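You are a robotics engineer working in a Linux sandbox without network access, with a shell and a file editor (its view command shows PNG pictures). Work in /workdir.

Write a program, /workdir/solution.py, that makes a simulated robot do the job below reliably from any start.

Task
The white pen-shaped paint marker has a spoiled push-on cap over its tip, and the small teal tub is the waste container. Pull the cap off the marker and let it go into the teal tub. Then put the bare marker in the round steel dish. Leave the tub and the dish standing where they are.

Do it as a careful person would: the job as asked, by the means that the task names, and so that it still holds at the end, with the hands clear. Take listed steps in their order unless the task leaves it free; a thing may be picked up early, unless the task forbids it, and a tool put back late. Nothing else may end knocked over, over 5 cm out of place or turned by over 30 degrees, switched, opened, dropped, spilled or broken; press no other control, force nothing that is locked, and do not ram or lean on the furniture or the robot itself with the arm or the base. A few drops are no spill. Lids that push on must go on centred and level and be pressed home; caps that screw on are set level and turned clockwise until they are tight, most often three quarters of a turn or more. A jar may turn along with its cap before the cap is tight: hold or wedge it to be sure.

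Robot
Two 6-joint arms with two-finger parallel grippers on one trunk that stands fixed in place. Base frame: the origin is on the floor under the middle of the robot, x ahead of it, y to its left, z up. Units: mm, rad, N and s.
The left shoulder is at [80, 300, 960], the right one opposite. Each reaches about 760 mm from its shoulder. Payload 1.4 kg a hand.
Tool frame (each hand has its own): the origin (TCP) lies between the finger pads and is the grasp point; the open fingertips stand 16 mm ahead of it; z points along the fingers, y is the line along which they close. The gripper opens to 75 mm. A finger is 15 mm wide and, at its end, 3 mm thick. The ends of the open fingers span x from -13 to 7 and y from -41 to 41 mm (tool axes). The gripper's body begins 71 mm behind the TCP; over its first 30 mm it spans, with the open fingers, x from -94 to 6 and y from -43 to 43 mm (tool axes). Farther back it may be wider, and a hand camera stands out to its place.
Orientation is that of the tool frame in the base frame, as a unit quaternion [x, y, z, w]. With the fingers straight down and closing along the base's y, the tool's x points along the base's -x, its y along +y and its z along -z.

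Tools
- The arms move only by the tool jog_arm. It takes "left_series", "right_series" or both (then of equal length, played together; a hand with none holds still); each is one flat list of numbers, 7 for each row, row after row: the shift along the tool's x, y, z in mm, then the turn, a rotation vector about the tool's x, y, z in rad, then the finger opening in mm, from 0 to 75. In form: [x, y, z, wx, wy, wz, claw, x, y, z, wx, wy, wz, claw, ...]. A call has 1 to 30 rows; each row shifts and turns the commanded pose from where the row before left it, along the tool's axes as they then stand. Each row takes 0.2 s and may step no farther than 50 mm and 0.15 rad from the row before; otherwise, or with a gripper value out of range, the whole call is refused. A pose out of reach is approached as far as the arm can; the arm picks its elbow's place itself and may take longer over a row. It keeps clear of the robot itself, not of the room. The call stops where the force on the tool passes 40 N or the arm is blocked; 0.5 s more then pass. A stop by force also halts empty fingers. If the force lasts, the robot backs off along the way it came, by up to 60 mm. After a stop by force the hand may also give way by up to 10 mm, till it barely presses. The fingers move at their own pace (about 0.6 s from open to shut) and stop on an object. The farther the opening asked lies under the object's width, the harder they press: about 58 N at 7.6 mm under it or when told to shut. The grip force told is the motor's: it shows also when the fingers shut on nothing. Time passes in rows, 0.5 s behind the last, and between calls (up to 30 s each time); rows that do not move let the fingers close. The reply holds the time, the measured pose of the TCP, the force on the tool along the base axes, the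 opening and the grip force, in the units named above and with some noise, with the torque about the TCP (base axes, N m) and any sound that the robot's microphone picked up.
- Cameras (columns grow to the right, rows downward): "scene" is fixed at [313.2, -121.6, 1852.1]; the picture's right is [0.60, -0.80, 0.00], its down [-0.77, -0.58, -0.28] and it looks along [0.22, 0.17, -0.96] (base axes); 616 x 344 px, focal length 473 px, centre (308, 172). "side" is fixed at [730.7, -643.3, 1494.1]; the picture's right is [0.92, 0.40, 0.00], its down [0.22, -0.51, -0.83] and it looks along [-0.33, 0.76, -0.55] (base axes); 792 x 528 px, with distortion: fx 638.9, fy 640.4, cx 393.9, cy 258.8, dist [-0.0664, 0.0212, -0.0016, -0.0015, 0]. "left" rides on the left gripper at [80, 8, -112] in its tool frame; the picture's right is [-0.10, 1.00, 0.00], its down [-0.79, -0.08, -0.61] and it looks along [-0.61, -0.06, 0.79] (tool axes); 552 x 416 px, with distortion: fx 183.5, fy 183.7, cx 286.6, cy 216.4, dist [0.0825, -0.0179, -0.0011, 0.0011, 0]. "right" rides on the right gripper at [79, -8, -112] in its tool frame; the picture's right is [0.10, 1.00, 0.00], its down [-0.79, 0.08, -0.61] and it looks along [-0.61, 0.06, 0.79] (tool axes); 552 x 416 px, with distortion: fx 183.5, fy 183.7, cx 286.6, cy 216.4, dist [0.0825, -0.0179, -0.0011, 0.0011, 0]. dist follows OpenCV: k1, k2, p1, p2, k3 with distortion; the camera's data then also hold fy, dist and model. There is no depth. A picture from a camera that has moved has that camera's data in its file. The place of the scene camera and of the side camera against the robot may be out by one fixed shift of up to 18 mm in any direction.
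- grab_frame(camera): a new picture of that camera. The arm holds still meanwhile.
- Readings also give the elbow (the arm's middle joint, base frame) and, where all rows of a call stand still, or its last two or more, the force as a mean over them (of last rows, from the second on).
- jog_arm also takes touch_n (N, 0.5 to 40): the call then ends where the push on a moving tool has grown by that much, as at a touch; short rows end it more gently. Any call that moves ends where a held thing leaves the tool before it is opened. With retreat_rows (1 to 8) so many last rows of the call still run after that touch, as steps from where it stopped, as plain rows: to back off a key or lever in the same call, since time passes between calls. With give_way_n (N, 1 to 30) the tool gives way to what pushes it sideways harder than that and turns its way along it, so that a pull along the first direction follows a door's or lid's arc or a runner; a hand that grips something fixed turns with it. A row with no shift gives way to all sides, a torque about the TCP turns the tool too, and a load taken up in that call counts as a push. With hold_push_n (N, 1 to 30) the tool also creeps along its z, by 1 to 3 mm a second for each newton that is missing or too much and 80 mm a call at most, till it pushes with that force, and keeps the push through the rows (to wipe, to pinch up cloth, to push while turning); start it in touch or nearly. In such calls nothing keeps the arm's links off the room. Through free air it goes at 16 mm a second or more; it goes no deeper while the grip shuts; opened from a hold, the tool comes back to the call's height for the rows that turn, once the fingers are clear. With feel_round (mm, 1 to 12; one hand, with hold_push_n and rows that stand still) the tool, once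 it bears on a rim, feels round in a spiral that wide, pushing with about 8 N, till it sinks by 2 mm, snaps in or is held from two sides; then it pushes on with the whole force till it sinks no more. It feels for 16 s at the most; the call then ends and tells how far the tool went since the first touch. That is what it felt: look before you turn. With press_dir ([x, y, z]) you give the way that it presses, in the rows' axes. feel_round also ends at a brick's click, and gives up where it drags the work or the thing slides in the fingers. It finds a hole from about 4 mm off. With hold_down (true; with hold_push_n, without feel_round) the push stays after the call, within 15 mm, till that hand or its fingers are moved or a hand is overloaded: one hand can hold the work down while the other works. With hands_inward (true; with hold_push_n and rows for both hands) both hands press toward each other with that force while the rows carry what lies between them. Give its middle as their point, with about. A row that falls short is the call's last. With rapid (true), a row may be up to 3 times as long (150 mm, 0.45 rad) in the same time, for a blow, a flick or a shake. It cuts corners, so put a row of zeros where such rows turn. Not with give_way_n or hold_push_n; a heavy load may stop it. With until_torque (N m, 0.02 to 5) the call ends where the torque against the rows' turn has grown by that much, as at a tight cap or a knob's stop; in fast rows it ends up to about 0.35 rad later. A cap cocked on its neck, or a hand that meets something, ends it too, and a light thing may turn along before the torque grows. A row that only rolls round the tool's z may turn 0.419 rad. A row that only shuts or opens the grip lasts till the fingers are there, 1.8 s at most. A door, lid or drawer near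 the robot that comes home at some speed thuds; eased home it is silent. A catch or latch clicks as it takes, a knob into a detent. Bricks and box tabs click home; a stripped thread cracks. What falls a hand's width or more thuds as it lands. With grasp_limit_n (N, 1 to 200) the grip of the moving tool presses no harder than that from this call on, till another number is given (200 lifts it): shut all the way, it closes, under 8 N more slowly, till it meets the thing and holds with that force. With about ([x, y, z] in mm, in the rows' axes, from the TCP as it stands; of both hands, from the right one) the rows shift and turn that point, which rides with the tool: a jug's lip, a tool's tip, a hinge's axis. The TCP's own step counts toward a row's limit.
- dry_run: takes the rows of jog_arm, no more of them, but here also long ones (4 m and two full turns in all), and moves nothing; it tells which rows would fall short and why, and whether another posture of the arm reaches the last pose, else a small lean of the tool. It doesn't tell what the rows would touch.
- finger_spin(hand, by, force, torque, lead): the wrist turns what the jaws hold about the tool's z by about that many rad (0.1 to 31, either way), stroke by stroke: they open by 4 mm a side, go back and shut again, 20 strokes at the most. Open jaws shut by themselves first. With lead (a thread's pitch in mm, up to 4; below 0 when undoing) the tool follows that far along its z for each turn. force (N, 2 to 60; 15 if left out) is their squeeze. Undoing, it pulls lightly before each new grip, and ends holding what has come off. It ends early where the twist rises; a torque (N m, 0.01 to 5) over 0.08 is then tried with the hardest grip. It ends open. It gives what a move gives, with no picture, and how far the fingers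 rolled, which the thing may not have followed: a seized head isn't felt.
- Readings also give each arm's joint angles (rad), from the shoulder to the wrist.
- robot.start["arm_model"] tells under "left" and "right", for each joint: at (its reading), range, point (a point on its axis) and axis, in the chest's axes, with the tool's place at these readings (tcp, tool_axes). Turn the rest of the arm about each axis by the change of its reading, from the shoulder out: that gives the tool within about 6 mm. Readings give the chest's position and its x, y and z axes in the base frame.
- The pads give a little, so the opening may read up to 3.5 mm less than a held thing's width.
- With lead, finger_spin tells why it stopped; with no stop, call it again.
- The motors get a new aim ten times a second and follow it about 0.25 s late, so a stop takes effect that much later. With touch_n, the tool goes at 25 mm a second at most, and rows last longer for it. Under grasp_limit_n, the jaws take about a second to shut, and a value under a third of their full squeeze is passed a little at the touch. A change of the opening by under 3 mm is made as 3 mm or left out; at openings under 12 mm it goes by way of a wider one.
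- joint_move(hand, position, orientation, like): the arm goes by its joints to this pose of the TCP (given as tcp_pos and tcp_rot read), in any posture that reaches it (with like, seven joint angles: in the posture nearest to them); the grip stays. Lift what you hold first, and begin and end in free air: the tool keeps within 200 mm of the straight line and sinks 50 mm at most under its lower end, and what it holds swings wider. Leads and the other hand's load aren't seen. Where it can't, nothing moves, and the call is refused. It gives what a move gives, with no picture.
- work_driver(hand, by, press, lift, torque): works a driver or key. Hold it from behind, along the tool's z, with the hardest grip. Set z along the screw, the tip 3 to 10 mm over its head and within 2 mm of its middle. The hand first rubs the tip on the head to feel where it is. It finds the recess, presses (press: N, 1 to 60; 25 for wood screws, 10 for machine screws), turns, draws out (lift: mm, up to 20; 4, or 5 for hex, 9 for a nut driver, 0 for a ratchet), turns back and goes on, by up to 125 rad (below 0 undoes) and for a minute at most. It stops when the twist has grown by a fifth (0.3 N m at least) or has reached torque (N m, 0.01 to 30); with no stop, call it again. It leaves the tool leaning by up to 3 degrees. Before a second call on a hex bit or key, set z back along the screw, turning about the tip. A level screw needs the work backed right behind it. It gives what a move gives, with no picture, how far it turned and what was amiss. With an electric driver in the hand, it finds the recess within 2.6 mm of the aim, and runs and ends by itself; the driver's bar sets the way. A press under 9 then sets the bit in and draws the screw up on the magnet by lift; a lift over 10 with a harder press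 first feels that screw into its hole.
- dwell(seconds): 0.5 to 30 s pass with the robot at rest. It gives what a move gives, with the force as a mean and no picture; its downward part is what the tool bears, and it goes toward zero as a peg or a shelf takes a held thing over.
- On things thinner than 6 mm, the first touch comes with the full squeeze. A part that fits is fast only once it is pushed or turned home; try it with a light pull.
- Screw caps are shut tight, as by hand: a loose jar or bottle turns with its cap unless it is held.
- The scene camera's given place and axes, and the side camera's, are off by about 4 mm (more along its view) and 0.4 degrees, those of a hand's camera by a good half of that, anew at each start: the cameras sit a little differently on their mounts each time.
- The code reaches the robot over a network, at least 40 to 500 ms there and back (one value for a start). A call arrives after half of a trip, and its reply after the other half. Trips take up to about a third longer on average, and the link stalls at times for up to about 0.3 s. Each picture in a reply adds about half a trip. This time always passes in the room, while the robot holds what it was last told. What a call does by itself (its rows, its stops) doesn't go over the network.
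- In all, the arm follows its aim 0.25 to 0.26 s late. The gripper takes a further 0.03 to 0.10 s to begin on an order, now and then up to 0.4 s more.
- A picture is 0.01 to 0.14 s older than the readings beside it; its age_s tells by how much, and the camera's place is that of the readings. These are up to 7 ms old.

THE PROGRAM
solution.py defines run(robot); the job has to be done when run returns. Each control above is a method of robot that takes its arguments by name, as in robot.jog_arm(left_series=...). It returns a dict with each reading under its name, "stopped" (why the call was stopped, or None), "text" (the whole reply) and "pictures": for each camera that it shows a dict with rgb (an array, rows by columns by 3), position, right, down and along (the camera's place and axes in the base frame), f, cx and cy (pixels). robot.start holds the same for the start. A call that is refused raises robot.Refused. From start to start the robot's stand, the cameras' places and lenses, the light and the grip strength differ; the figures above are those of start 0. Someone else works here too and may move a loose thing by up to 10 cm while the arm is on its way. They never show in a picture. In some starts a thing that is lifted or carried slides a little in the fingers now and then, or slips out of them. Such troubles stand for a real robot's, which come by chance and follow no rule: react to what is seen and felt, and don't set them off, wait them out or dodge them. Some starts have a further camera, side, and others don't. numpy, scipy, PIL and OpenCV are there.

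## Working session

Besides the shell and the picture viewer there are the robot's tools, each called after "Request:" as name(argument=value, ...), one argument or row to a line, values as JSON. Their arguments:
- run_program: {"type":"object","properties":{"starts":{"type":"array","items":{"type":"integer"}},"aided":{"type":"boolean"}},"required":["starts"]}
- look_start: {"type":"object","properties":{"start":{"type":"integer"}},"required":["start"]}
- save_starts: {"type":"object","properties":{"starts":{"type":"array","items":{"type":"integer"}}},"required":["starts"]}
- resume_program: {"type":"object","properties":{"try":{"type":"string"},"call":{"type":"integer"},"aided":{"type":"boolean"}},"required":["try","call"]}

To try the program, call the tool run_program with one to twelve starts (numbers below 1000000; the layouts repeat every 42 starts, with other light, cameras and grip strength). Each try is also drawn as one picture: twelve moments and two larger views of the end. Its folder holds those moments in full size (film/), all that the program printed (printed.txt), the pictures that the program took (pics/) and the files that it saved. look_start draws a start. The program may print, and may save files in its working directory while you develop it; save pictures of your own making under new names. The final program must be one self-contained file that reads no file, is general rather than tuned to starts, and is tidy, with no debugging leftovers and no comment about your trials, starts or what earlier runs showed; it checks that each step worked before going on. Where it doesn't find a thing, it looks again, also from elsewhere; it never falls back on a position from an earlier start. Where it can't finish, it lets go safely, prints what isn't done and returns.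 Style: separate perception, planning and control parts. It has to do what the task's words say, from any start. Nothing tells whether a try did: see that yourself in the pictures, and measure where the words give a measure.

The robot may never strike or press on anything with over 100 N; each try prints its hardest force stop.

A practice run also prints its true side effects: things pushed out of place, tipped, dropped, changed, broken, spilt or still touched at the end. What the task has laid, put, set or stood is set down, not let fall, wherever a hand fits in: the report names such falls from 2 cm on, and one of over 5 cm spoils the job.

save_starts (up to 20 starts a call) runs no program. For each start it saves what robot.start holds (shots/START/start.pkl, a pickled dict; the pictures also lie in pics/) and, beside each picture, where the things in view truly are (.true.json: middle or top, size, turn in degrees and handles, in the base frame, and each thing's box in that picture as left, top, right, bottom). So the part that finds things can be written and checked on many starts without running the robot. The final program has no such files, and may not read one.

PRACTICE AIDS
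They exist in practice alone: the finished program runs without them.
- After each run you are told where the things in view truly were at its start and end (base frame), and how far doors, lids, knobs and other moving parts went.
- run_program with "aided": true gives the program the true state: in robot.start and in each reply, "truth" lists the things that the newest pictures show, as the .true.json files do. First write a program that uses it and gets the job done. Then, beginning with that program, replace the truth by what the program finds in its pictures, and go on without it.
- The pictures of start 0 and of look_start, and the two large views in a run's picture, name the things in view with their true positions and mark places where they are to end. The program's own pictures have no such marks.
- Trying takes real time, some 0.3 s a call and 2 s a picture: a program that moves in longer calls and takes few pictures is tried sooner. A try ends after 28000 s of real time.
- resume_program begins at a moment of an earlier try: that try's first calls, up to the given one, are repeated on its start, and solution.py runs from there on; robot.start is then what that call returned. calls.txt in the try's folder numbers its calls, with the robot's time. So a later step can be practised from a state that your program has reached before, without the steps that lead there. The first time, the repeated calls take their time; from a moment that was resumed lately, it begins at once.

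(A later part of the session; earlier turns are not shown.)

```bash
cd /workdir && sed -n 420,480p src/c_see.py && cat src/d_plan.py
```

```text
            self.back = max(vessel.origin[0] for vessel in known) + 140
        return seen | {part for part in parts
                       if (self.follow_in_hand if isinstance(part.parent, ToolFrame) else self.follow)(view, part)}

    def follow(self, view, thing):
        if thing.parent:
            if thing is self.dish and unit(view.eye - thing.body().at(DISH.length))[2] < 0.25:
                return False    # seen edge on, the dish has no outline
            found = adopt_best(view, thing, [None])
            if found.kept or found.visible < 0.5:
                return found.kept
        return self.seek(view, thing)

    def seek(self, view, thing):
        """Searches the whole work area for a thing that rests on the bench or in the dish."""
        bodies = likely_places(view, thing.shape, self.top, self.back - 50 if self.back else np.inf)
        if thing not in self.vessels:
            bodies = [self.settled(body) for body in bodies]
            bodies += [body.reversed() for body in bodies]
        return bool(bodies) and adopt_best(view, thing, [self.sighted(body) for body in bodies], least=0.7).kept

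    def in_dish(self, body):
        return bool(self.dish.parent) and self.dish.body().cylindrical(body.middle)[1] < DISH.radius - 15

    def settled(self, body):
        """A pen part at rest under this place (bench axes), on the bench or on the dish's floor."""
        lying = resting(body.shape, body.middle, np.arctan2(body.axis[1], body.axis[0]))
        return lying.moved(pose(position=DISH.floor_height * self.in_dish(body) * UP))

    def sighted(self, body):
        turning = 0 if body.shape.floor_height else 30
        return Guess(self.bench, body, doubts([100, 100, 0], [0, 0, turning]), body.middle, sighted=True)

    def tell_ends(self, view, thing):
        """Decides from a close picture which way round a pen part lies."""
        body = thing.body(self.bench)
        adopt_best(view, thing, [self.sighted(body), self.sighted(body.reversed())])

    def follow_in_hand(self, view, thing):
        """A held thing may have slid, or swung about the line between the finger pads."""
        self.belief.loosen(thing.slot, doubts([1.5, 0, 1.5], [0, 2, 0]))
        if adopt_best(view, thing, [None], least=0.8).kept:
            return True
        body = thing.body(thing.parent)
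        grip = body.at(body.cylindrical(PAD)[0])
        guesses = [Guess(thing.parent, body.moved(pose(rotation, grip - rotation @ grip)), doubts([5, 0.7, 5], [1, 8, 1]), grip)
                   for rotation in about(Y, spread(75, 15) * DEG)]
        return adopt_best(view, thing, [None] + guesses).kept

    def grasped(self, tool, body):
        """Fingers that have shut on `body` (base frame) have also centred it between them."""
        body = body.moved(inv(tool.pose()))
        along = body.cylindrical(PAD)[0]
        grip, axis = body.at(along) * [1, 0, 1], unit(body.axis * [1, 0, 1])
        return Guess(tool, Body(body.shape, grip - axis * along, axis), doubts([2.5, 0.7, 2.5], [1, 3, 1]), grip)

    def let_go(self, thing):
        body = self.settled(thing.body())
        thing.put(Guess(self.bench, body, doubts([8, 8, 1], [0, 0, 10]), body.middle))


# ======================================================================================
# Planning
# ======================================================================================

UNFIT = 100.0       # the cost of a pose that is out of reach or too near to something
OPEN, EASED = 44.0, 30.0    # finger openings for taking a thing and for letting it go
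BARREL = (16.0, 68.0)       # the stretch of the marker where its barrel can be gripped
GRIP_LEAN = 45 * DEG        # lets a hand reach far and still bring the marker down level


def nearest_gap(first, second):
    """The least distance between two sets of spheres."""
    a, b = first[..., :3].astype(np.float32), second[..., :3].astype(np.float32)
    squares = np.sum(a * a, -1)[..., :, None] + np.sum(b * b, -1)[..., None, :] - 2 * a @ np.swapaxes(b, -1, -2)
    return np.min(np.sqrt(np.abs(squares)) - first[..., :, None, 3] - second[..., None, :, 3], (-1, -2))


def carried(frames, spheres):
    centres = carry(frames, spheres[:, :3])
    return np.concatenate([centres, np.broadcast_to(spheres[:, 3:], centres.shape[:-1] + (1,))], -1)


@dataclass
class Room:
    """What an arm has to keep clear of."""
    top: float
    back: float             # beyond this x stands clutter that is not measured
    vessels: list
    others: np.ndarray      # spheres: the other arm and its load

    def over_top(self, spheres):
        return np.min(spheres[..., 2] - spheres[..., 3], -1) - self.top

    def off_things(self, spheres):
        gaps = [self.back - spheres[..., 0]]
        for vessel in self.vessels:
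            along, off = vessel.cylindrical(spheres[..., :3])
            (low, inner), (high, outer) = vessel.shape.profile[-2:]
            wall = np.array([high - low, outer - inner])
            place = np.stack([along - low, off - inner], -1)
            gaps.append(norm(place - np.minimum(place @ wall / (wall @ wall), 1)[..., None] * wall, axis=-1))
        return np.min(np.min(gaps, 0) - spheres[..., 3], -1)

    def clearance(self, spheres):
        return np.min([self.over_top(spheres), self.off_things(spheres), nearest_gap(spheres, self.others)], 0)


def crowding(clearance, least, wanted):
    return 6 * np.maximum(1 - clearance / wanted, 0) ** 2 + UNFIT * (clearance < least)


def reach(arm, goals):
    """Postures for the goals, and a cost for missing them, stretching the elbow or nearing a joint's end."""
    angles, miss = arm.tool.posture_for(goals, arm.chain.ready)
    slack = np.minimum(angles - arm.chain.limits[:, 0], arm.chain.limits[:, 1] - angles)
    strain = 40 * np.sum(np.maximum(0.3 - slack, 0) ** 2, -1) + 8 * np.maximum(0.75 - slack[..., 2], 0) ** 2
    return angles, strain + miss + UNFIT * (miss > 1)


def hand_poses(places, yaw, tilt, spin, point):
    """Tool poses with the tool's `point` at `places`; the fingers tilt from straight down toward `yaw`."""
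    return pose(about(UP, yaw) @ about(Y, np.pi - tilt) @ about(UP, spin), places) @ pose(position=-point)


def grip_poses(frames, along, roll, twist, lean, point):
    """Tool poses that close across the z axis of `frames`, with the tool's `point` on it at `along`.

    The hand comes from the frames' x, rolled about the axis.  `lean` lowers the camera toward the
    axis: toward its near end, or with a `twist` of half a turn toward its far end.
    """
    upright = np.array([[0, 0, -1], [0, -1, 0], [-1, 0, 0]], float)
    rotation = about(X, twist) @ about(UP, roll) @ upright @ about(Y, -lean)
    return frames @ pose(rotation, np.outer(along, UP)) @ pose(position=-point)


def held_frame(thing):
    """A held thing's frame in the tool's axes, with x toward the bulk of the hand."""
    body = thing.body(thing.parent)
    across = np.cross(body.axis, Y)
    return body.frame(across * np.sign(across @ [-0.5, 0, -1]))


def bearing(arm, place):
    """The direction from the arm's shoulder to a place."""
    return np.arctan2(*(place - arm.chain.points[0])[1::-1])


class Plan:
    """A family of tool poses that serve one step, and the cheapest among them.

    The choice is kept as numbers relative to the things, so the pose follows what is seen later.
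    """
    way_in = (0.5, 0.7)     # the hand comes from behind its fingers and from above, in these shares
    random = np.random.default_rng(0)

    def __init__(self, arm, room, bounds):
        self.arm, self.room = arm, room
        low, high = np.array(bounds, float).T
        choices = self.random.uniform(low, high, (40 * len(low) ** 2, len(low)))
        for scatter in np.geomspace(0.15, 0.012, len(low) + 1):
            costs = self.costs(*choices.T)
            best = choices[np.argsort(costs)[:25]]
            children = np.repeat(best, 16, 0) + scatter * (high - low) * self.random.standard_normal((400, len(low)))
            choices = np.vstack([best, np.clip(children, low, high)])
        self.choice, self.cost = best[0], costs.min()

    @property
    def possible(self):
        return self.cost < UNFIT

    def backed(self, poses, distance):
        return shifted(poses, distance * (self.way_in[1] * UP - self.way_in[0] * poses[..., :3, 2]))

    def pose(self, distance=0.0):
        """The chosen pose, or the one so far before it on the way in."""
        return self.backed(self.poses(*self.choice[:, None])[0], distance)

    def poses(self, *choice):
        raise NotImplementedError

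    def costs(self, *choice):
        raise NotImplementedError


class Pick(Plan):
    """Takes a pen part from where it lies; the fingers may square it up as they close.

    With `by_end`, the grip leaves the rest of the stretch free for the other hand.
    """

    def __init__(self, arm, room, thing, by_end):
        self.thing, self.by_end = thing, by_end
        self.stretch = (12, 22) if thing.shape is CAP else BARREL
        super().__init__(arm, room, [self.stretch, (-30 * DEG, 30 * DEG), (-50 * DEG, 230 * DEG), (-30 * DEG, 55 * DEG)])

    @staticmethod
    def skew(twist):
        return np.arcsin(np.abs(np.sin(twist)))

    def openings(self, twist):
        return np.minimum(OPEN + 0.8 * self.skew(twist) / DEG, 75)

    @property
    def opening(self):
        return float(self.openings(self.choice[2]))

    def poses(self, along, roll, twist, lean):
        return grip_poses(self.thing.body().frame(), along, roll, twist, lean, PAD)

    def costs(self, along, roll, twist, lean):
        poses = self.poses(along, roll, twist, lean)
        angles, cost = reach(self.arm, poses)
        spheres = self.arm.spheres(angles, OPEN)
        spheres[:, :FINGER_SPHERES, 3] += (self.openings(twist)[:, None] - OPEN) / 2
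        cost += reach(self.arm, self.backed(poses, 50))[1] / 2
        cost += crowding(self.room.over_top(spheres[:, FINGER_SPHERES:]), 5, 25)
        cost += crowding(self.room.off_things(spheres), 3, 25) + crowding(nearest_gap(spheres, self.room.others), 15, 40)
        wanted = np.where(np.cos(twist) > 0, *self.stretch) if self.by_end else np.mean(self.stretch)
        cost += np.abs(along - wanted) / 6 + np.abs(lean - GRIP_LEAN) / (12 * DEG)
        return cost + np.abs(roll) / (4 * DEG) + self.skew(twist) / (5 * DEG) + UNFIT * (self.skew(twist) > 50 * DEG)


class Meet(Plan):
    """Holds the marker out so that `arm` can take its cap or its barrel.

    Afterwards the hands can draw apart along it if `pulling`, else the holder can back off.
    """
    way_in = (1.0, 0.0)
    POINT = np.array([-2.0, 0.0, 4.0])

    def __init__(self, arm, room, holder, thing, by_cap, pulling):
        self.holder, self.thing, self.by_cap, self.pulling = holder, thing, by_cap, pulling
        toward = bearing(holder, np.array([room.back - 200, 0, 0]))
        stretch, leans = ((102, 106), (-50 * DEG, 50 * DEG)) if by_cap else (BARREL, (GRIP_LEAN - 0.05, GRIP_LEAN + 0.05))
        super().__init__(arm, room, [(room.back - 300, room.back - 140), (-200, 200), (room.top + 70, room.top + 220),
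                                     (toward - 1.2, toward + 1.2), (10 * DEG, 110 * DEG), (-2, 2),
                                     stretch, (-np.pi, np.pi), (-1, 1), leans])

    def giving(self, x, y, z, yaw, tilt, spin):
        return hand_poses(np.column_stack([x, y, z]), yaw, tilt, spin, self.thing.body(self.holder.tool).middle)

    def holder_pose(self):
        return self.giving(*self.choice[:6, None])[0]

    def taking(self, giving, along, roll, flip, lean):
        return grip_poses(giving @ held_frame(self.thing), along, roll, np.pi * (flip > 0), lean, self.POINT)

    def poses(self, *choice):
        return self.taking(self.holder.pose(), *choice[6:])

    def costs(self, *choice):
        giving = self.giving(*choice[:6])
        taking = self.taking(giving, *choice[6:])
        body = self.thing.body(self.holder.tool)
        pen, axis = carried(giving, body.spheres()), giving[:, :3, :3] @ body.axis
        apart = 45 * self.pulling * (1 if self.by_cap else -1) * axis
        leaving = shifted(giving, -apart) if self.pulling else self.backed(giving, 60)
        cost, hands = 0.0, []
        for arm, poses, opening in ((self.holder, giving, 17 if self.pulling else EASED), (self.arm, taking, OPEN),
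                                    (self.holder, leaving, 17), (self.arm, shifted(taking, apart) if self.pulling
                                                                 else self.backed(taking, 60), OPEN)):
            angles, strain = reach(arm, poses)
            hands.append(arm.spheres(angles, opening))
            cost += strain + crowding(np.minimum(self.room.over_top(hands[-1]), self.room.off_things(hands[-1])), 15, 45)
        fingers, bulk = slice(FINGER_SPHERES), slice(FINGER_SPHERES, None)
        cost += crowding(nearest_gap(hands[0][:, fingers], hands[1][:, fingers]), 3, 14)
        cost += crowding(np.min([nearest_gap(hands[0][:, bulk], hands[1]), nearest_gap(hands[0], hands[1][:, bulk]),
                                 nearest_gap(hands[2], hands[3][:, bulk])], 0), 12, 50)
        cost += crowding(nearest_gap(pen, hands[1][:, bulk]), 8, 20)
        cost += crowding(np.minimum(self.room.over_top(pen), self.room.off_things(pen)), 25, 60)
        middle = np.column_stack(choice[:3])
        sight = unit(middle - (self.backed(taking, 40) @ self.arm.camera.place)[:, :3, 3])
        cost += 4 * np.sum(sight * axis, 1) ** 2 + 4 * (1 + sight[:, 2])
        for vessel in self.room.vessels:
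            cost += np.clip(vessel.shape.radius + 40 - vessel.cylindrical(middle)[1], 0, 60) / 20
        along, _, flip, _ = choice[6:]
        cost += 0 if self.by_cap else np.abs(along - BARE.length / 2) / 12 + 4 * (flip > 0)
        cost += norm(middle - self.thing.body().middle, axis=1) / 90
        return cost + (middle[:, 2] - self.room.top) / 30 + ((self.room.back - 190 - middle[:, 0]) / 40) ** 2


class Drop(Plan):
    """Holds the cap low over the middle of the tub, with the fingers so that it falls clear of them."""
    way_in = (0.5, 0.8)

    def __init__(self, arm, room, tub, cap):
        self.tub, self.cap = tub, cap.body(arm.tool)
        toward = bearing(arm, tub.body().origin)
        super().__init__(arm, room, [(-22, 22), (-22, 22), (40, 160), (toward - 0.9, toward + 0.9), (0, 95 * DEG), (-2, 2)])

    def poses(self, x, y, z, yaw, tilt, spin):
        return hand_poses(self.tub.body().origin + np.column_stack([x, y, z]), yaw, tilt, spin, self.cap.middle)

    def costs(self, x, y, z, *turns):
        poses = self.poses(x, y, z, *turns)
        angles, cost = reach(self.arm, poses)
        spheres = np.concatenate([self.arm.spheres(angles, EASED), carried(poses, self.cap.spheres())], 1)
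        slant = np.abs(poses[:, 2, 1])
        cost += crowding(self.room.clearance(spheres), 10, 30) + 8 * slant ** 2 + UNFIT * (slant > 0.8)
        return cost + z / 15 + np.hypot(x, y) ** 2 / 100 + UNFIT * (np.hypot(x, y) > 22)


class Lay(Plan):
    """Brings a held pen part down to a place, as low as the opened fingers allow.

    `floor` gives that place as it is now believed; the thing may lie up to `leeway` mm beside it.
    """
    way_in = (0.25, 1.0)

    def __init__(self, arm, room, thing, floor, leeway):
        self.thing, self.floor, self.leeway = thing, floor, leeway
        super().__init__(arm, room, [(-np.pi, np.pi), (-0.9, 0.9), (-1.0, 1.0), (-leeway / 2, leeway / 2), (-leeway, leeway)])

    def poses(self, yaw, pitch, roll, ahead, aside):
        body, floor = self.thing.body(self.arm.tool), self.floor()
        places = floor + ahead[:, None] * heading(yaw) + aside[:, None] * heading(yaw + np.pi / 2)
        lying = pose(about(UP, yaw) @ about(Y, np.pi / 2 - pitch) @ about(UP, roll + np.pi), places)
        poses = lying @ pose(position=-UP * body.shape.length / 2) @ inv(held_frame(self.thing))
        low = carried(poses, np.vstack([hand_spheres(EASED)[:FINGER_SPHERES], body.spheres()]))
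        return shifted(poses, np.outer(floor[2] - np.min(low[..., 2] - low[..., 3], 1), UP))

    def falls(self, poses):
        body = self.thing.body(self.arm.tool)
        return carry(poses, body.middle)[..., 2] - body.shape.radius - self.floor()[2]

    def costs(self, yaw, pitch, roll, ahead, aside):
        poses = self.poses(yaw, pitch, roll, ahead, aside)
        angles, cost = reach(self.arm, poses)
        spheres = self.arm.spheres(angles, EASED)
        cost += reach(self.arm, self.backed(poses, 40))[1] / 2
        cost += crowding(self.room.over_top(spheres[:, FINGER_SPHERES:]), 6, 25)
        cost += crowding(self.room.off_things(spheres), 5, 25) + crowding(nearest_gap(spheres, self.room.others), 15, 40)
        cost += crowding(self.room.off_things(carried(poses, self.thing.body(self.arm.tool).spheres())), 0, 5)
        falls = self.falls(poses)
        return cost + falls / 3 + UNFIT * (falls > 18) + (9 * ahead ** 2 + 2 * aside ** 2) / self.leeway ** 2


class Wait(Plan):
    """Keeps a held thing low over the bench, near `place`."""

    def __init__(self, arm, room, thing, place):
        self.body, self.place = thing.body(arm.tool), place
        super().__init__(arm, room, [(-60, 60), (-60, 60), (0, 120), (-0.8, 0.8), (0, 80 * DEG), (-0.8, 0.8)])

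    def poses(self, x, y, z, yaw, tilt, spin):
        return hand_poses(self.place + np.column_stack([x, y, z]), yaw, tilt, spin, self.body.middle)

    def costs(self, x, y, z, yaw, tilt, spin):
        poses = self.poses(x, y, z, yaw, tilt, spin)
        angles, cost = reach(self.arm, poses)
        spheres = np.concatenate([self.arm.spheres(angles, 17), carried(poses, self.body.spheres())], 1)
        return cost + crowding(self.room.clearance(spheres), 30, 60) + (np.hypot(x, y) + z) / 30 + yaw ** 2 + spin ** 2


def park_pose(arm):
    """Raised in front of the shoulder, short of the bench and out of the fixed cameras' way."""
    return pose(about(Y, np.pi - 30 * DEG), arm.chain.points[0] * [1, 1.05, 0] + [320, 0, BENCH_Z + 160])


def lookouts(arm, room):
    """Poses from which the arm's camera sees its half of the bench from above."""
    places = np.array([(room.back - 300, arm.chain.points[0, 1] * share, room.top + 170) for share in (0.2, 0.8, 1.4)])
    return [hand_poses(place, bearing(arm, place) / 2, 20 * DEG, 0.0, PAD) for place in places]


def route(arm, room, goal, load):
    """Postures that lead to the goal clear of everything, by way of raised ones if need be; else None."""
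    start, end = arm.tool.angles, arm.tool.posture_for(goal, arm.chain.ready)[0]

    def clearances(angles):
        spheres = arm.spheres(angles, max(arm.width, arm.opening))
        return room.clearance(np.concatenate([spheres, carried(arm.tool.pose(angles), load)], 1))

    def raised(angles, height):
        frame = arm.tool.pose(angles)
        inward = unit((arm.chain.points[0] - frame[:3, 3]) * [1, 1, 0])
        return arm.tool.posture_for(shifted(frame, height * (UP + 0.5 * inward)), angles)[0]

    wanted = min(35.0, clearances(np.array([start, end])).min() - 3)
    ways = [[end]] + [[raised(start, first), raised(end, last), end]
                      for first, last in ((50, 0), (0, 50), (50, 50), (110, 50), (50, 110), (110, 110), (180, 180))]
    scores = [min(wanted, clearances(np.vstack([np.linspace(a, b, 15) for a, b in zip([start] + way, way)])).min())
              for way in ways]
    return ways[int(np.argmax(scores))] if max(scores) >= min(wanted, 5) else None
```

```bash
cd /workdir && cat src/e_move.py src/f_job.py
```

```text
# ======================================================================================
# Control
# ======================================================================================

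class Setback(Exception):
    """A step did not go as planned."""


def reading_of(reply, side):
    return pose(Rotation.from_quat(reply[side + "_tcp_rot"]).as_matrix(), reply[side + "_tcp_pos"])


class Arm:
    def __init__(self, robot, side, belief):
        self.side = side
        self.chain = Chain(robot.start, side)
        self.tool = ToolFrame(belief, self.chain)
        mount = inv(reading_of(robot.start, side)) @ given_pose(robot.start["pictures"][side])
        self.camera = Frame(belief, self.tool, mount, doubts(1.5, 0.2))
        self.read(robot.start)
        self.aim, self.opening = self.tool.angles, OPEN
        self.way_out = None     # the shift that takes the hand clear, while it is in a tight place

    def read(self, reply):
        self.tool.read(reading_of(reply, self.side))
        self.width = reply[self.side + "_gripper_width"]

    @property
    def holding(self):
        return self.opening == 0 and 7 < self.width < 22

    def pose(self):
        return self.tool.pose()

    def spheres(self, angles=None, opening=None):
        angles = self.tool.angles if angles is None else angles
        return arm_spheres(self.chain, angles + self.tool.offsets, self.width if opening is None else opening)

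    def rows_for(self, aims):
        poses = self.chain.forward(np.vstack([self.aim, aims]))[0]
        steps = inv(poses[:-1]) @ poses[1:]
        return np.column_stack([gap(np.eye(4), steps), np.full(len(aims), self.opening)])

    def line_to(self, goal, count):
        """Aims that carry the tool straight to the goal, if it trails them as it does now."""
        start = self.pose()
        poses = stepped(start, np.outer(np.arange(1, count + 1) / count, gap(start, goal)))
        postures = self.tool.posture_for(poses, margin=0.0)[0] + self.aim - self.tool.angles
        return np.clip(postures, *self.chain.limits.T)


class Rig:
    """Both arms; every reply keeps the readings of both up to date."""

    def __init__(self, robot, belief):
        self.robot = robot
        self.arms = {side: Arm(robot, side, belief) for side in SIDES}
        self.fixed = {name: Frame(belief, None, given_pose(picture), doubts(10, 0.4))
                      for name, picture in robot.start["pictures"].items() if name not in SIDES}
        self.popped = False

    def view(self, camera):
        picture = self.robot.grab_frame(camera=camera)["pictures"][camera]
        arm = self.arms.get(camera)
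        if arm:
            arm.tool.read(given_pose(picture) @ inv(arm.camera.place))
        blockers = np.vstack([each.spheres() for each in self.arms.values()])
        return View(picture, arm.camera if arm else self.fixed[camera], blockers)

    def jog(self, aims):
        """Sends the arms through their lists of aims (joint angles); tells whether they got through."""
        for first in range(0, len(next(iter(aims.values()))), 30):
            part = {arm: postures[first:first + 30] for arm, postures in aims.items()}
            try:
                reply = self.robot.jog_arm(**{arm.side + "_series": arm.rows_for(postures).ravel().tolist()
                                              for arm, postures in part.items()})
            except self.robot.Refused as refusal:
                raise Setback(f"a move was refused ({refusal})") from None
            for arm in self.arms.values():
                arm.read(reply)
            fell_short = reply["stopped"] or "out of reach" in reply["text"]
            for arm, postures in part.items():
                arm.aim = arm.tool.angles if fell_short else postures[-1]
            self.popped |= "pop" in str(reply.get("heard"))
            for arm in self.arms.values():
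                if arm.opening == 0 and not arm.holding:
                    raise Setback(f"the {arm.side} hand has no hold")
            if fell_short:
                return False
        return True

    def swing(self, arm, postures, pace=30.0):
        """Moves joint by joint through the postures, at up to `pace` mm a row."""
        aims = []
        for start, end in zip([arm.aim] + postures, postures):
            poses = arm.chain.forward(np.linspace(start, end, 21))[0]
            steps = norm(gap(poses[:-1], poses[1:]).reshape(-1, 2, 3), axis=2) / [pace, 0.11]
            aims.append(np.linspace(start, end, int(20 * steps.max()) + 2)[1:])
        return self.jog({arm: np.vstack(aims)})

    def slide(self, arm, goal, pace=10.0):
        step = gap(arm.pose(), goal)
        self.jog({arm: arm.line_to(goal, int(max(norm(step[:3]) / pace, norm(step[3:]) / 0.08)) + 1)})

    def settle(self, arm, goal, within=2.0, tries=4):
        """Slides to the goal, and again to make up for the arm's lag."""
        for _ in range(tries):
            self.slide(arm, goal)
            miss = norm(gap(arm.pose(), goal)[:3])
            if miss < within:
                return
        if miss > within + 10:
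            raise Setback(f"the {arm.side} hand stays {miss:.0f} mm off its goal")

    def grip(self, arm, opening):
        """Sets the fingers; 0 shuts them, and then there has to be a pen part between them."""
        arm.opening = opening
        self.jog({arm: arm.aim[None]})

    def withdraw(self, arm):
        if arm.way_out is not None:
            goal, arm.way_out = shifted(arm.pose(), arm.way_out), None
            self.slide(arm, goal, pace=12)

    def draw_apart(self, first, second, direction, distance):
        """Pulls the two hands away from each other, a little harder each time, till they have parted."""
        def span():
            return (second.pose() - first.pose())[:3, 3] @ direction

        slack, goal = {arm: arm.aim for arm in (first, second)}, span() + distance
        for _ in range(14):
            self.jog({arm: arm.line_to(shifted(arm.pose(), way * 8 * direction), 2) for arm, way in ((first, -1), (second, 1))})
            if span() > goal:
                return
        self.jog({arm: np.linspace(arm.aim, aim, 12) for arm, aim in slack.items()})


# ======================================================================================
# The job
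# ======================================================================================

class Job:
    MOST_STEPS, MOST_SETBACKS = 40, 10

    def __init__(self, robot):
        self.world = World()
        self.rig = Rig(robot, self.world.belief)
        self.arms = list(self.rig.arms.values())
        self.marker, self.cap = self.world.marker, self.world.cap
        self.parts = [self.marker]      # the pen parts that still have to be dealt with
        self.placed = set()             # those that were seen where they belong
        self.view = None

    # ---- what is where

    def holder(self, thing):
        return next((arm for arm in self.arms if thing.parent is arm.tool), None)

    def load(self, arm):
        return next((part for part in self.parts if part.parent is arm.tool), None)

    def other(self, arm):
        return self.arms[arm is self.arms[0]]

    def cap_arm(self):
        """The arm that is to take the cap, so that neither arm has to reach far for its vessel."""
        def stretch(arm, vessel):
            return norm(vessel.body().origin - arm.chain.points[0])
        return min(self.arms, key=lambda arm: max(stretch(arm, self.world.tub), stretch(self.other(arm), self.world.dish)))

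    def load_spheres(self, arm):
        return self.load(arm).body(arm.tool).spheres() if self.load(arm) else np.zeros((0, 4))

    def room(self, arm):
        other = self.other(arm)
        others = np.vstack([other.spheres(), carried(other.pose(), self.load_spheres(other))])
        vessels = [vessel.body() for vessel in self.world.vessels if vessel.parent]
        return Room(self.world.top, self.world.back or WORK_AREA[0][1] - 130, vessels, others)

    def look(self, camera, *parts):
        self.view = self.rig.view(camera)
        return self.world.observe(self.view, parts)

    def confirm(self, camera, thing):
        if thing not in self.look(camera, *{thing} & set(self.parts)):
            raise Setback(f"the {camera} camera does not show the {thing.shape.name}")

    def survey(self):
        """Finds the vessels and the parts that are in no hand, if need be from places along the bench."""
        missing = {thing for thing in self.world.vessels + self.parts if not self.holder(thing)}
        stations = [(camera, None) for camera in [*self.rig.fixed, *SIDES]]
        stations += [(arm.side, goal) for arm in self.arms if not self.load(arm) for goal in lookouts(arm, self.room(arm))]
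        for camera, goal in stations:
            if goal is not None:
                if not missing:
                    break
                self.stand_by(self.other(self.rig.arms[camera]))
                self.travel(self.rig.arms[camera], goal)
            missing -= self.look(camera, *[part for part in self.parts if not self.holder(part)])
            self.note_placed(missing)
        for arm in self.arms:
            self.stand_by(arm)
        return missing

    def note_placed(self, missing):
        """Strikes off the parts that the last picture shows in their vessels."""
        world = self.world
        if self.cap in missing and world.tub not in missing and white_area_in(self.view, world.tub.body()) > 40:
            self.strike_off(self.cap)
            missing.remove(self.cap)
        if self.parts == [self.marker] and self.marker.shape is BARE and self.marker not in missing:
            if not self.holder(self.marker) and world.in_dish(self.marker.body()):
                self.strike_off(self.marker)

    def strike_off(self, part):
        self.parts.remove(part)
        self.placed.add(part)

    # ---- moving

    def travel(self, arm, goal):
        self.rig.withdraw(arm)
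        for _ in range(2):
            postures = route(arm, self.room(arm), goal, self.load_spheres(arm))
            if postures and self.rig.swing(arm, postures):
                return
        raise Setback(f"the {arm.side} arm can't get through")

    def stand_by(self, arm):
        """Takes an arm out of the way: an empty hand is parked, a part is kept low over the bench."""
        goal = park_pose(arm)
        if self.load(arm):
            plan = Wait(arm, self.room(arm), self.load(arm), self.spare_place(arm) + 50 * UP)
            goal = plan.pose() if plan.possible else goal
        if norm(gap(arm.pose(), goal)[:3]) > 45:
            self.travel(arm, goal)

    def spare_place(self, arm):
        """A place on the bench beyond the vessels, on the arm's own side."""
        side = np.sign(arm.chain.points[0, 1])
        outer = max(side * vessel.body().origin[1] + vessel.shape.radius for vessel in self.world.vessels)
        return np.array([self.world.back - 160, side * (outer + (150 if self.load(arm) else 0)), self.world.top])

    def close_in(self, plan, distances, target):
        """Goes in by stages; at each, a picture corrects where the hand and its target are."""
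        arm = plan.arm
        for distance in distances:
            arm.way_out = plan.backed(plan.pose(), 80)[:3, 3] - plan.pose()[:3, 3]
            self.rig.settle(arm, plan.pose(distance), within=2 + distance / 15)
            before = plan.pose()
            self.confirm(arm.side, target)
            step = gap(before, plan.pose())
            if norm(step[:3]) > 12 + distance / 4 or norm(step[3:]) > 15 * DEG:
                raise Setback(f"the {target.shape.name} has moved")

    def release(self, arm, thing):
        self.rig.grip(arm, EASED)
        self.world.let_go(thing)
        self.rig.withdraw(arm)

    # ---- the steps

    def pick(self, thing):
        """Takes a pen part up from where it lies."""
        plans = [Pick(arm, self.room(arm), thing, by_end=thing.shape is CAPPED and arm is self.cap_arm())
                 for arm in self.arms if not self.load(arm)]
        plan = min(plans, key=lambda each: each.cost + 3 * (thing is self.marker and each.arm is self.cap_arm()))
        if not plan.possible:
            raise Setback(f"no hand can take the {thing.shape.name} where it lies")
        arm, before = plan.arm, thing.body()
        arm.opening = plan.opening
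        self.travel(arm, plan.pose(130))
        self.look("scene", thing)
        self.confirm(arm.side, thing)
        self.world.tell_ends(self.view, thing)
        if norm(thing.body().origin - before.origin) > 20 or thing.body().axis @ before.axis < 0.97:
            return
        self.close_in(plan, (50, 14), thing)
        self.rig.settle(arm, plan.pose(), within=3, tries=2)
        self.rig.slide(arm, shifted(plan.pose(), -8 * UP))
        self.rig.grip(arm, 0)
        thing.put(self.world.grasped(arm.tool, thing.body()))
        self.rig.withdraw(arm)
        if thing is self.marker:
            self.confirm(arm.side, thing)

    def take(self, by_cap, pulling):
        """The free hand grips the marker that the other one holds."""
        holder = self.holder(self.marker)
        taker = self.other(holder)
        self.stand_by(taker)
        plan = Meet(taker, self.room(taker), holder, self.marker, by_cap, pulling)
        if not plan.possible:
            raise Setback("the hands can't meet")
        self.travel(holder, plan.holder_pose())
        self.look(holder.side, self.marker)
        taker.opening = OPEN
        self.travel(taker, plan.pose(120))
        self.confirm(taker.side, self.marker)
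        self.close_in(plan, (45, 15), self.marker)
        self.rig.settle(taker, plan.pose())
        self.rig.grip(taker, 0)
        return holder, taker

    def hand_over(self):
        giver, taker = self.take(by_cap=False, pulling=False)
        self.marker.put(self.world.grasped(taker.tool, self.marker.body()))
        taker.way_out, giver.way_out = None, -90 * giver.pose()[:3, 2]
        self.rig.grip(giver, OPEN)
        self.rig.withdraw(giver)
        self.confirm(taker.side, self.marker)

    def uncap(self, holder_has_cap):
        """Both hands grip the marker and draw apart along it."""
        hands = self.take(by_cap=not holder_has_cap, pulling=True)
        barrel_hand, cap_hand = hands[::-1] if holder_has_cap else hands
        whole = self.marker.body()
        barrel = self.world.grasped(barrel_hand.tool, Body(BARE, whole.origin, whole.axis))
        cap = self.world.grasped(cap_hand.tool, Body(CAP, whole.at(SEAM), whole.axis))
        still_on = {arm: self.world.grasped(arm.tool, whole) for arm in hands}
        self.rig.popped = False
        try:
            self.rig.draw_apart(barrel_hand, cap_hand, whole.axis, 50)
            if not self.rig.popped:
                self.rig.popped = self.looks_bare(barrel, still_on[cap_hand], barrel_hand)
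        finally:
            if self.rig.popped:
                self.marker.put(barrel), self.cap.put(cap)
                self.parts.append(self.cap)
                barrel_hand.way_out = cap_hand.way_out = None
            else:
                keeper = cap_hand if cap_hand.holding else barrel_hand
                self.marker.put(still_on[keeper])
                keeper.way_out, self.other(keeper).way_out = None, -90 * self.other(keeper).pose()[:3, 2]
        if not self.rig.popped:
            raise Setback("the cap has not come off")

    def looks_bare(self, bare, capped, arm):
        """Whether the barrel has gone with the hand that holds it, rather than slid through its fingers."""
        return adopt_best(self.rig.view(arm.side), self.marker, [bare, capped]).kept and self.marker.shape is BARE

    def bin_cap(self):
        arm, tub = self.holder(self.cap), self.world.tub
        self.stand_by(self.other(arm))
        self.look("scene")
        plan = Drop(arm, self.room(arm), tub, self.cap)
        if not plan.possible:
            raise Setback("the tub is out of reach")
        self.travel(arm, plan.pose(80))
        self.close_in(plan, (70, 25), tub)
        self.rig.settle(arm, plan.pose(), within=4)
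        self.release(arm, self.cap)
        self.cap.parent = None
        self.stand_by(arm)
        self.recheck()

    def lay_marker(self):
        arm, dish = self.holder(self.marker), self.world.dish
        self.stand_by(self.other(arm))
        self.look(arm.side, self.marker)
        plan = Lay(arm, self.room(arm), self.marker, lambda: dish.body().at(DISH.floor_height), leeway=15)
        if not plan.possible:
            return self.hand_over()
        self.travel(arm, plan.pose(100))
        self.look("scene")
        self.close_in(plan, (90, 45), dish)
        self.rig.settle(arm, plan.pose(12), within=3)
        self.rig.settle(arm, plan.pose(1), within=2.5, tries=3)
        self.release(arm, self.marker)
        seen = self.look(arm.side, self.marker)
        self.note_placed({self.marker} - seen)
        self.stand_by(arm)
        self.recheck()

    def recheck(self):
        """Surveys the bench; a cap that is nowhere to be seen does not hold up the rest of the job."""
        missing = self.survey()
        if self.cap in missing:
            self.parts.remove(self.cap)
        if missing - {self.cap}:
            raise Setback("not found: " + ", ".join(thing.shape.name for thing in missing))

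    def recover(self):
        """Opens the hands that hold no part, takes both arms clear and looks afresh."""
        for arm in self.arms:
            if self.load(arm) and not arm.holding:
                self.load(arm).parent = None
            if not self.load(arm):
                arm.opening = max(arm.opening, EASED)
            self.world.belief.loosen(arm.tool.slot, 1.0 * DEG)
        for arm in sorted(self.arms, key=lambda each: each.holding):
            self.rig.grip(arm, arm.opening)
            self.rig.withdraw(arm)
            self.stand_by(arm)
        self.recheck()

    def step(self):
        arm = self.holder(self.marker)
        if self.cap in self.parts:
            return self.bin_cap() if self.holder(self.cap) else self.pick(self.cap)
        if not arm:
            return self.pick(self.marker)
        if self.marker.shape is BARE:
            return self.lay_marker()
        has_cap = self.marker.body(arm.tool).cylindrical(PAD)[0] > SEAM
        return self.hand_over() if arm is self.cap_arm() and not has_cap else self.uncap(has_cap)

    def give_up(self):
        """Sets down on the bench whatever the hands hold, and parks them."""
        for arm in self.arms:
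            try:
                if self.load(arm):
                    place = self.spare_place(arm)
                    plan = Lay(arm, self.room(arm), self.load(arm), lambda: place, leeway=40)
                    self.travel(arm, plan.pose(50))
                    arm.way_out = 70 * UP
                    self.rig.settle(arm, plan.pose())
                    self.release(arm, self.load(arm))
                self.stand_by(arm)
            except Setback as reason:
                print(f"The {arm.side} arm is not put away: {reason}.")

    def do(self):
        action, setbacks = self.recover, 0
        for _ in range(self.MOST_STEPS):
            try:
                action()
                action = self.step
            except Setback as reason:
                print(f"Setback: {reason}.")
                action, setbacks = self.recover, setbacks + 1
            if setbacks > self.MOST_SETBACKS or (not self.parts and action == self.step):
                break
        self.give_up()
        undone = ["the cap is still on the marker"] * (self.marker.shape is CAPPED)
        undone += ["the cap was not seen in the tub"] * (self.cap not in self.placed)
        undone += ["the marker was not seen in the dish"] * (self.marker not in self.placed)
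        print(f"Not done: {'; '.join(undone)}." if undone else "Done: the cap is in the tub and the marker in the dish.")


def run(robot):
    Job(robot).do()
```

```bash
cd /workdir && cat dev/logger.py dev/plans.py dev/lay.py dev/calls.py dev/pics.py dev/snap.py; grep -n "class Meet" -A75 old/v13/d_plan.py
```

```text
class _Logged:
    def __init__(self, robot):
        self._r = robot; self.start = robot.start; self.Refused = robot.Refused
        self.log = [('start', {}, self._slim(robot.start))]; self.T = {}; self.note(robot.start); self.t = 0
    def note(self, r):
        for t in r.get('truth', []):
            n = t['name']
            if n in ('paint marker', 'marker cap', 'teal wash tub', 'steel parts dish', 'red screwdriver'):
                if n in self.T and n[0] in 'tsr' and np.abs(np.subtract(t['centre'], self.T[n])).max() > 1.5: print('  MOVED', n, self.T[n], t['centre'])
                self.T[n] = t['centre']
    def _slim(self, r):
        r = dict(r)
        if 'pictures' in r:
            r['pictures'] = {c: dict(p) for c, p in r['pictures'].items()}
        return r
    def __getattr__(self, name):
        f = getattr(self._r, name)
        def call(**k):
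            r = f(**k); self.log.append((name, k, self._slim(r))); self.note(r); self.t = r.get('t', self.t)
            if name != 'grab_frame':
                x = [l for l in r['text'].splitlines() if not l.startswith(('t:', 'left_', 'right_', 'chest', 'left joints', 'right joints', 'stops so far'))]
                if x: print('  TEXT', len(self.log) - 1, [l[:90] for l in x])
            return r
        return call

_run = run
def run(robot):
    import pickle, contextlib, io, time
    np.set_printoptions(precision=0, suppress=True, linewidth=200)
    out = io.StringIO(); G = globals(); line = []
    with contextlib.redirect_stdout(out): L = _Logged(robot)
    def wrap(owner, name, after=None, before=None):
        f = owner[name] if isinstance(owner, dict) else getattr(owner, name)
        def g(*a, **k):
            if before: before(*a, **k)
            r = f(*a, **k)
            if after: after(r, *a, **k)
            return r
        owner.__setitem__(name, g) if isinstance(owner, dict) else setattr(owner, name, g)
    short = {'teal tub': 'tub', 'steel dish': 'dish', 'capped marker': 'mk', 'bare marker': 'bare', 'cap': 'cap'}
    wrap(G, 'adopt_best', lambda m, v, t, gs, least=0: line.append('%s%s %.2f/%.1f/%.0f%s' % (short[t.shape.name], '*' * (len(gs) > 1), m.support, m.visible, m.surprise, '' if m.kept else '!')))
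    wrap(Rig, 'view', before=lambda s, c: G.__setitem__('_cam', c))
    def seen(r, w, v, parts):
        s = ''; off = w.tub.body().at(35) - L.T['teal wash tub'] if 'teal wash tub' in L.T and w.tub.parent else 0
        for t, n, at in ((w.marker, 'paint marker', 55), (w.cap, 'marker cap', 20.5)):
            if t in parts and t.parent:
                b = t.body(); s += ' %s' % b.at(at)
                if n in L.T: s += 'e%s' % (b.at(at) - L.T[n] - off)
                if isinstance(t.parent, ToolFrame):
                    h = t.body(t.parent); s += 'h%.0f@%.0f' % (np.degrees(np.arctan2(h.axis[2], -h.axis[0])), h.cylindrical(PAD)[0])
        print(' %d %s: %s%s' % (len(L.log) - 1, G['_cam'][:2], ', '.join(line), s)); line.clear()
    wrap(World, 'observe', seen)
    wrap(Plan, '__init__', lambda r, p, *a: print('PLAN', type(p).__name__, p.arm.side, '%.1f' % p.cost, ' '.join('%.2f' % x if abs(x) < 4 else '%.0f' % x for x in p.choice)))
    wrap(G, 'white_area_in', lambda r, *a: print('  white area', r))
    for n in ('pick', 'hand_over', 'uncap', 'bin_cap', 'lay_marker', 'recover', 'give_up'):
        wrap(Job, n, before=lambda *a, n=n, **k: print('STEP', n, 'call', len(L.log) - 1, 't', L.t))
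    wrap(Rig, 'grip', lambda r, rig, arm, w: print('  grip', arm.side, w, arm.width, arm.pose()[:3, 3]))
    snaps = []
    class P(pickle.Pickler):
        def persistent_id(s, o):
            if o is L: return 'robot'
            if isinstance(o, View): return 'view'
            if isinstance(o, Shape): return 'shape:' + o.name
            if isinstance(o, type) and G.get(o.__name__) is o and o.__module__ == Job.__module__: return 'class:' + o.__name__
        def reducer_override(s, o):
            t = type(o)
            if t.__module__ == Job.__module__ and G.get(t.__name__) is t: return object.__new__, (t,), dict(vars(o))
            return NotImplemented
    def snap(job, camera, *parts):
        b = io.BytesIO(); P(b).dump((job, camera, parts)); snaps.append((len(L.log), b.getvalue()))
    wrap(Job, 'look', before=snap)
    try:
        with contextlib.redirect_stdout(out):
            _run(L)
    finally:
        for _, _, r in L.log:
            for p in r.get('pictures', {}).values():
                if 'rgb' in p: p['png'] = cv2.imencode('.png', p.pop('rgb'))[1].tobytes()
        pickle.dump(L.log, open('log.pkl', 'wb')); pickle.dump(snaps, open('snaps.pkl', 'wb'))
        open('out.txt', 'w').write(out.getvalue())
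        print(' | '.join(l[:110] for l in out.getvalue().splitlines() if l.startswith(('Setback', 'Done', 'Not', '  MOVED'))))
exec(open('dev/replay.py').read())
np.set_printoptions(precision=2)
class R0: pass
def setup(s,move={}):
    st,T=shot(s); r=R0(); r.start=st; job=Job(r); w=job.world; B=truths(T)
    for n in B:
        b=B[n].moved(move.get(n,np.eye(4))); getattr(w,n).put(Guess(w.bench,b,doubts(1,0),b.middle))
    job.back=w.back=B['tub'].middle[0]+140
    for a in job.arms: goto(a,park_pose(a))
    return job,w,B
def goto(a,g): a.tool.angles=a.tool.posture_for(g,a.chain.ready)[0]; a.width=a.opening=20
def show(p,t): print('  ',type(p).__name__,p.arm.side,'%.1f'%p.cost,p.choice,'q',p.arm.tool.posture_for(p.pose(),p.arm.chain.ready)[0] if not isinstance(p,Meet) else '','%.1fs'%(time.time()-t)); return p
def gaps(L,R):
    a,b=L.spheres(),R.spheres(); return '%.0f %.0f'%(nearest_gap(a[:72],b[:72]),min(nearest_gap(a[72:],b),nearest_gap(a,b[72:])))
if __name__=='__main__':
    s=int(sys.argv[1]); job,w,B=setup(s); L,R=job.arms; print(s,B['marker'].middle)
    t=time.time(); p=show(Pick(R,job.room(R),w.marker,True),t); goto(R,p.pose()); w.marker.put(w.grasped(R.tool,w.marker.body()))
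    t=time.time(); p=show(Meet(L,job.room(L),R,w.marker,False,False),t); goto(R,p.holder_pose()); goto(L,p.pose()); print('      qR',R.tool.angles,'qL',L.tool.angles,gaps(L,R),w.marker.body().axis)
    w.marker.put(w.grasped(L.tool,w.marker.body())); goto(R,park_pose(R))
    t=time.time(); p=show(Meet(R,job.room(R),L,w.marker,True,True),t); goto(L,p.holder_pose()); goto(R,p.pose()); print('      qR',R.tool.angles,'qL',L.tool.angles,gaps(L,R),w.marker.body().axis)
    b=w.marker.body(); w.marker.put(w.grasped(L.tool,Body(BARE,b.origin,b.axis))); w.cap.put(w.grasped(R.tool,Body(CAP,b.at(SEAM),b.axis))); job.parts.append(w.cap)
    t=time.time(); p=show(Wait(L,job.room(L),w.marker,np.array([job.back-150,B['dish'].origin[1]+245,950])),t); goto(L,p.pose())
    t=time.time(); p=show(Drop(R,job.room(R),w.tub,w.cap),t); goto(R,park_pose(R))
    t=time.time(); p=show(Lay(L,job.room(L),w.marker,lambda:w.dish.body().at(14),15),t); print('      fall',p.falls(p.pose()))
exec(open('dev/plans.py').read().split("if __name__")[0])
edge=int(sys.argv[1])
for s in (0,1,3):
    job,w,B=setup(s); L,R=job.arms; front=B['dish'].origin[0]-115
    if edge: Room.over_top=lambda self,sp: np.min(sp[...,2]-sp[...,3]+np.clip(front-sp[...,0]-sp[...,3]+20,0,40),-1)-self.top
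    for along in (20,35,52):
      for lean in (47,):
        g=grip_poses(B['marker'].frame(),np.array([along]),np.zeros(1),np.zeros(1),np.array([lean*DEG]),PAD)[0]; b=Body(BARE,B['marker'].origin,B['marker'].axis).moved(inv(g))
        w.marker.put(Guess(R.tool,b,doubts(1,1),PAD)); p=Lay(R,job.room(R),w.marker,lambda:w.dish.body().at(14),15)
        P=p.pose(); q=R.tool.posture_for(P,R.chain.ready)[0]; sp=R.spheres(q,EASED)
        print(s,along,lean,'cost %.1f'%p.cost,p.choice,'J3 %.2f tilt %.0f fall %.0f rim %.0f cam %.0f'%(q[2],np.degrees(np.arccos(-P[2,2])),p.falls(P),p.room.off_things(sp),np.min(sp[72:,2]-sp[72:,3])-900))
import pickle,sys,numpy as np
np.set_printoptions(precision=2,suppress=True,linewidth=200)
log=pickle.load(open(sys.argv[1]+'/log.pkl','rb'))
for i in range(int(sys.argv[2]),min(len(log),int(sys.argv[3])+1)):
    n,k,r=log[i]
    if n=='jog_arm':
        for s in ('left','right'):
            if s+'_series' in k:
                a=np.reshape(k[s+'_series'],(-1,7)); print(i,r['t'],s[0],len(a),a[:,:6].sum(0),a[-1,6],'->',r[s+'_tcp_pos'],r[s+'_ft_force'],r[s+'_gripper_width'],np.array(r[s+'_joint angles'])[[0,1,3,4,5,6]])
import sys; sys.path.insert(0,'dev')
from data import load; from mont import mont
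run,cols,scale=sys.argv[1],int(sys.argv[2]),float(sys.argv[3]); want=[int(a) for a in sys.argv[4:]]
L=[e for e in load(run) if e['i'] in want]
mont([e['pic']['rgb'][...,::-1].copy() for e in L],'dev/m1.png',cols,scale,[f"{e['i']} {e['cam']}" for e in L])
import os; os.environ['OMP_NUM_THREADS']=os.environ['OPENBLAS_NUM_THREADS']='1'
exec(open('dev/lib.py').read())
import io
class One:
    def __init__(s,r): s.r=r
    def grab_frame(s,camera): return s.r
class U(pickle.Unpickler):
    def persistent_load(s,p):
        if p.startswith('class:'): return globals()[p[6:]]
        if p.startswith('shape:'): return next(x for x in (CAPPED,BARE,CAP,TUB,DISH) if x.name==p[6:])
def snaps(run,calls=None):
    log=pickle.load(open(f'runs/{run}/log.pkl','rb')); T={}; Ts=[]
    for _,_,r in log: T={**T,**{t['name']:t for t in r.get('truth',[])}}; Ts.append(T)
    for i,b in pickle.load(open(f'runs/{run}/snaps.pkl','rb')):
        if (calls and i not in calls) or i>=len(log): continue
        r=log[i][2]; job,cam,parts=U(io.BytesIO(b)).load(); p=r['pictures'][cam]; p['rgb']=cv2.imdecode(np.frombuffer(p['png'],np.uint8),1)
        job.rig.robot=One(r); yield i,job,cam,parts,p,Ts[i]
def true_axis(T):
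    d=np.subtract(T['marker cap']['centre'],T['paint marker']['centre']); return unit(d) if abs(norm(d)-52)<3 else None
def zoom(view,rgb,body,z=6,size=(360,420)):
    im=cv2.resize(np.ascontiguousarray(rgb[...,::-1]),None,fx=z,fy=z,interpolation=cv2.INTER_CUBIC)
    e,sz,off,st,_=find_edges(view,body,2); P,ring=e.points,e.is_ring; off=off-view.frame.belief.mean[0]*~ring
    for (u,v),o,s_,k in zip((view.project(P)+0.5)*z-0.5,off,st,ring):
        cv2.circle(im,(int(round(u)),int(round(v))),2,(0,0,255) if abs(o)>1 else (0,255,0) if s_>0.6 else (0,200,255),-1 if not k else 1)
    return crop(im,view,body.at(body.shape.length*0.4),z,*size)
def specs(args):
    for a in args:
        run,_,c=a.partition(':')
        for x in snaps(run,[int(k) for k in c.split(',')] if c else None): yield (run,)+x
139:class Meet(Plan):
140-    """Holds a pen part out so that `arm` can take it at `along`, and both hands can then draw apart."""
141-    way_in = (1.0, 0.0)
142-    POINT = np.array([-3.0, 0.0, 0.0])
143-
144-    def __init__(self, arm, room, holder, thing, along):
145-        self.holder, self.thing, self.along = holder, thing, along
146-        self.outward = np.sign(along - thing.body(holder.tool).cylindrical(PAD)[0])
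147-        across = self.outward * np.sign(arm.chain.points[0, 1]) * np.pi / 2
148-        leans = np.sort(-self.outward * np.array([10, 50]) * DEG)
149-        super().__init__(arm, room, [(room.back - 300, room.back - 140), (-200, 200), (room.top + 80, room.top + 220),
150-                                     (across - 1, across + 1), (-0.8, 0.8), (-1.9, 1.9), (-1.6, 1.6), leans, (-1, 1)])
151-
152-    def frames(self, x, y, z, yaw, pitch, roll):
153-        return lying_frames(np.column_stack([x, y, z]), yaw, pitch, roll) @ pose(position=-self.along * UP)
154-
155-    def holder_pose(self):
156-        return self.frames(*self.choice[:6, None])[0] @ inv(held_frame(self.thing))
157-
158-    def poses(self, *choice, frames=None):
159-        frames = self.holder.pose() @ held_frame(self.thing) if frames is None else frames
160-        return grip_poses(frames, np.full(len(choice[0]), self.along), *choice[6:], self.POINT)
161-
162-    def costs(self, *choice):
163-        frames = self.frames(*choice[:6])
164-        giving, taking = frames @ inv(held_frame(self.thing)), self.poses(*choice, frames=frames)
165-        apart = 45 * self.outward * frames[:, :3, 2]
166-        cost, hands = 0.0, []
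167-        for arm, poses, way, opening in ((self.holder, giving, -1, 17), (self.arm, taking, 1, OPEN)):
168-            for goal in (shifted(poses, way * apart), poses):
169-                angles, strain = reach(arm, goal)
170-                spheres = arm.spheres(angles, opening)
171-                cost += strain + 2 * np.maximum(arm.chain.limits[2, 0] + 0.9 - angles[:, 2], 0) ** 2
172-                cost += crowding(np.minimum(self.room.over_top(spheres), self.room.off_things(spheres)), 15, 45)
173-            hands.append(spheres)
174-        pen = carried(giving, self.thing.body(self.holder.tool).spheres())
175-        cost += crowding(np.minimum(self.room.over_top(pen), self.room.off_things(pen)), 25, 60)
176-        cost += crowding(nearest_gap(hands[0], hands[1][:, FINGER_SPHERES:]), 10, 40)
177-        cost += crowding(nearest_gap(hands[0], hands[1][:, :FINGER_SPHERES]), 3, 15)
178-        cost += crowding(nearest_gap(pen, hands[1][:, FINGER_SPHERES:]), 8, 20)
179-        sight = unit(pen[:, len(pen[0]) // 2, :3] - (self.backed(taking, 40) @ self.arm.camera.place)[:, :3, 3])
180-        cost += 6 * np.sum(sight * frames[:, :3, 2], 1) ** 2 + 4 * (1 + sight[:, 2])
181-        middle = pen[..., :3].mean(1)
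182-        for vessel in self.room.vessels:
183-            cost += np.clip(vessel.shape.radius + 40 - vessel.cylindrical(middle)[1], 0, 60) / 20
184-        cost += norm(middle - self.thing.body().middle, axis=1) / 90
185-        return cost + (middle[:, 2] - self.room.top) / 30 + ((self.room.back - 190 - middle[:, 0]) / 40) ** 2
186-
187-
188-class Drop(Plan):
189-    """Holds the cap low over the middle of the tub, with the fingers so that it falls clear of them."""
190-    way_in = (0.5, 0.8)
191-
192-    def __init__(self, arm, room, tub, cap_in_hand):
193-        self.tub, self.cap_in_hand = tub, cap_in_hand
194-        toward = tub.body().origin - arm.chain.points[0]
195-        toward = np.arctan2(toward[1], toward[0])
196-        super().__init__(arm, room, [(-22, 22), (-22, 22), (40, 160), (toward - 0.9, toward + 0.9), (0, 95 * DEG), (-2, 2)])
197-
198-    def poses(self, x, y, z, yaw, tilt, roll):
199-        rotation = about(UP, yaw) @ about(Y, np.pi - tilt) @ about(UP, roll)
200-        return pose(rotation, self.tub.body().origin + np.column_stack([x, y, z]) - rotation @ self.cap_in_hand().middle)
201-
202-    def costs(self, x, y, z, *turns):
203-        poses = self.poses(x, y, z, *turns)
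204-        angles, cost = reach(self.arm, poses)
205-        spheres = np.concatenate([self.arm.spheres(angles, OPEN), carried(poses, self.cap_in_hand().spheres())], 1)
206-        slant = np.abs(poses[:, 2, 1])
207-        cost += crowding(self.room.clearance(spheres), 10, 30) + 8 * slant ** 2 + UNFIT * (slant > 0.8)
208-        return cost + z / 15 + np.hypot(x, y) ** 2 / 100 + UNFIT * (np.hypot(x, y) > 22)
209-
210-
211-class Lay(Plan):
212-    """Brings the marker down to the dish's floor, as low as the opened fingers allow."""
213-    way_in = (0.25, 1.0)
214-
```

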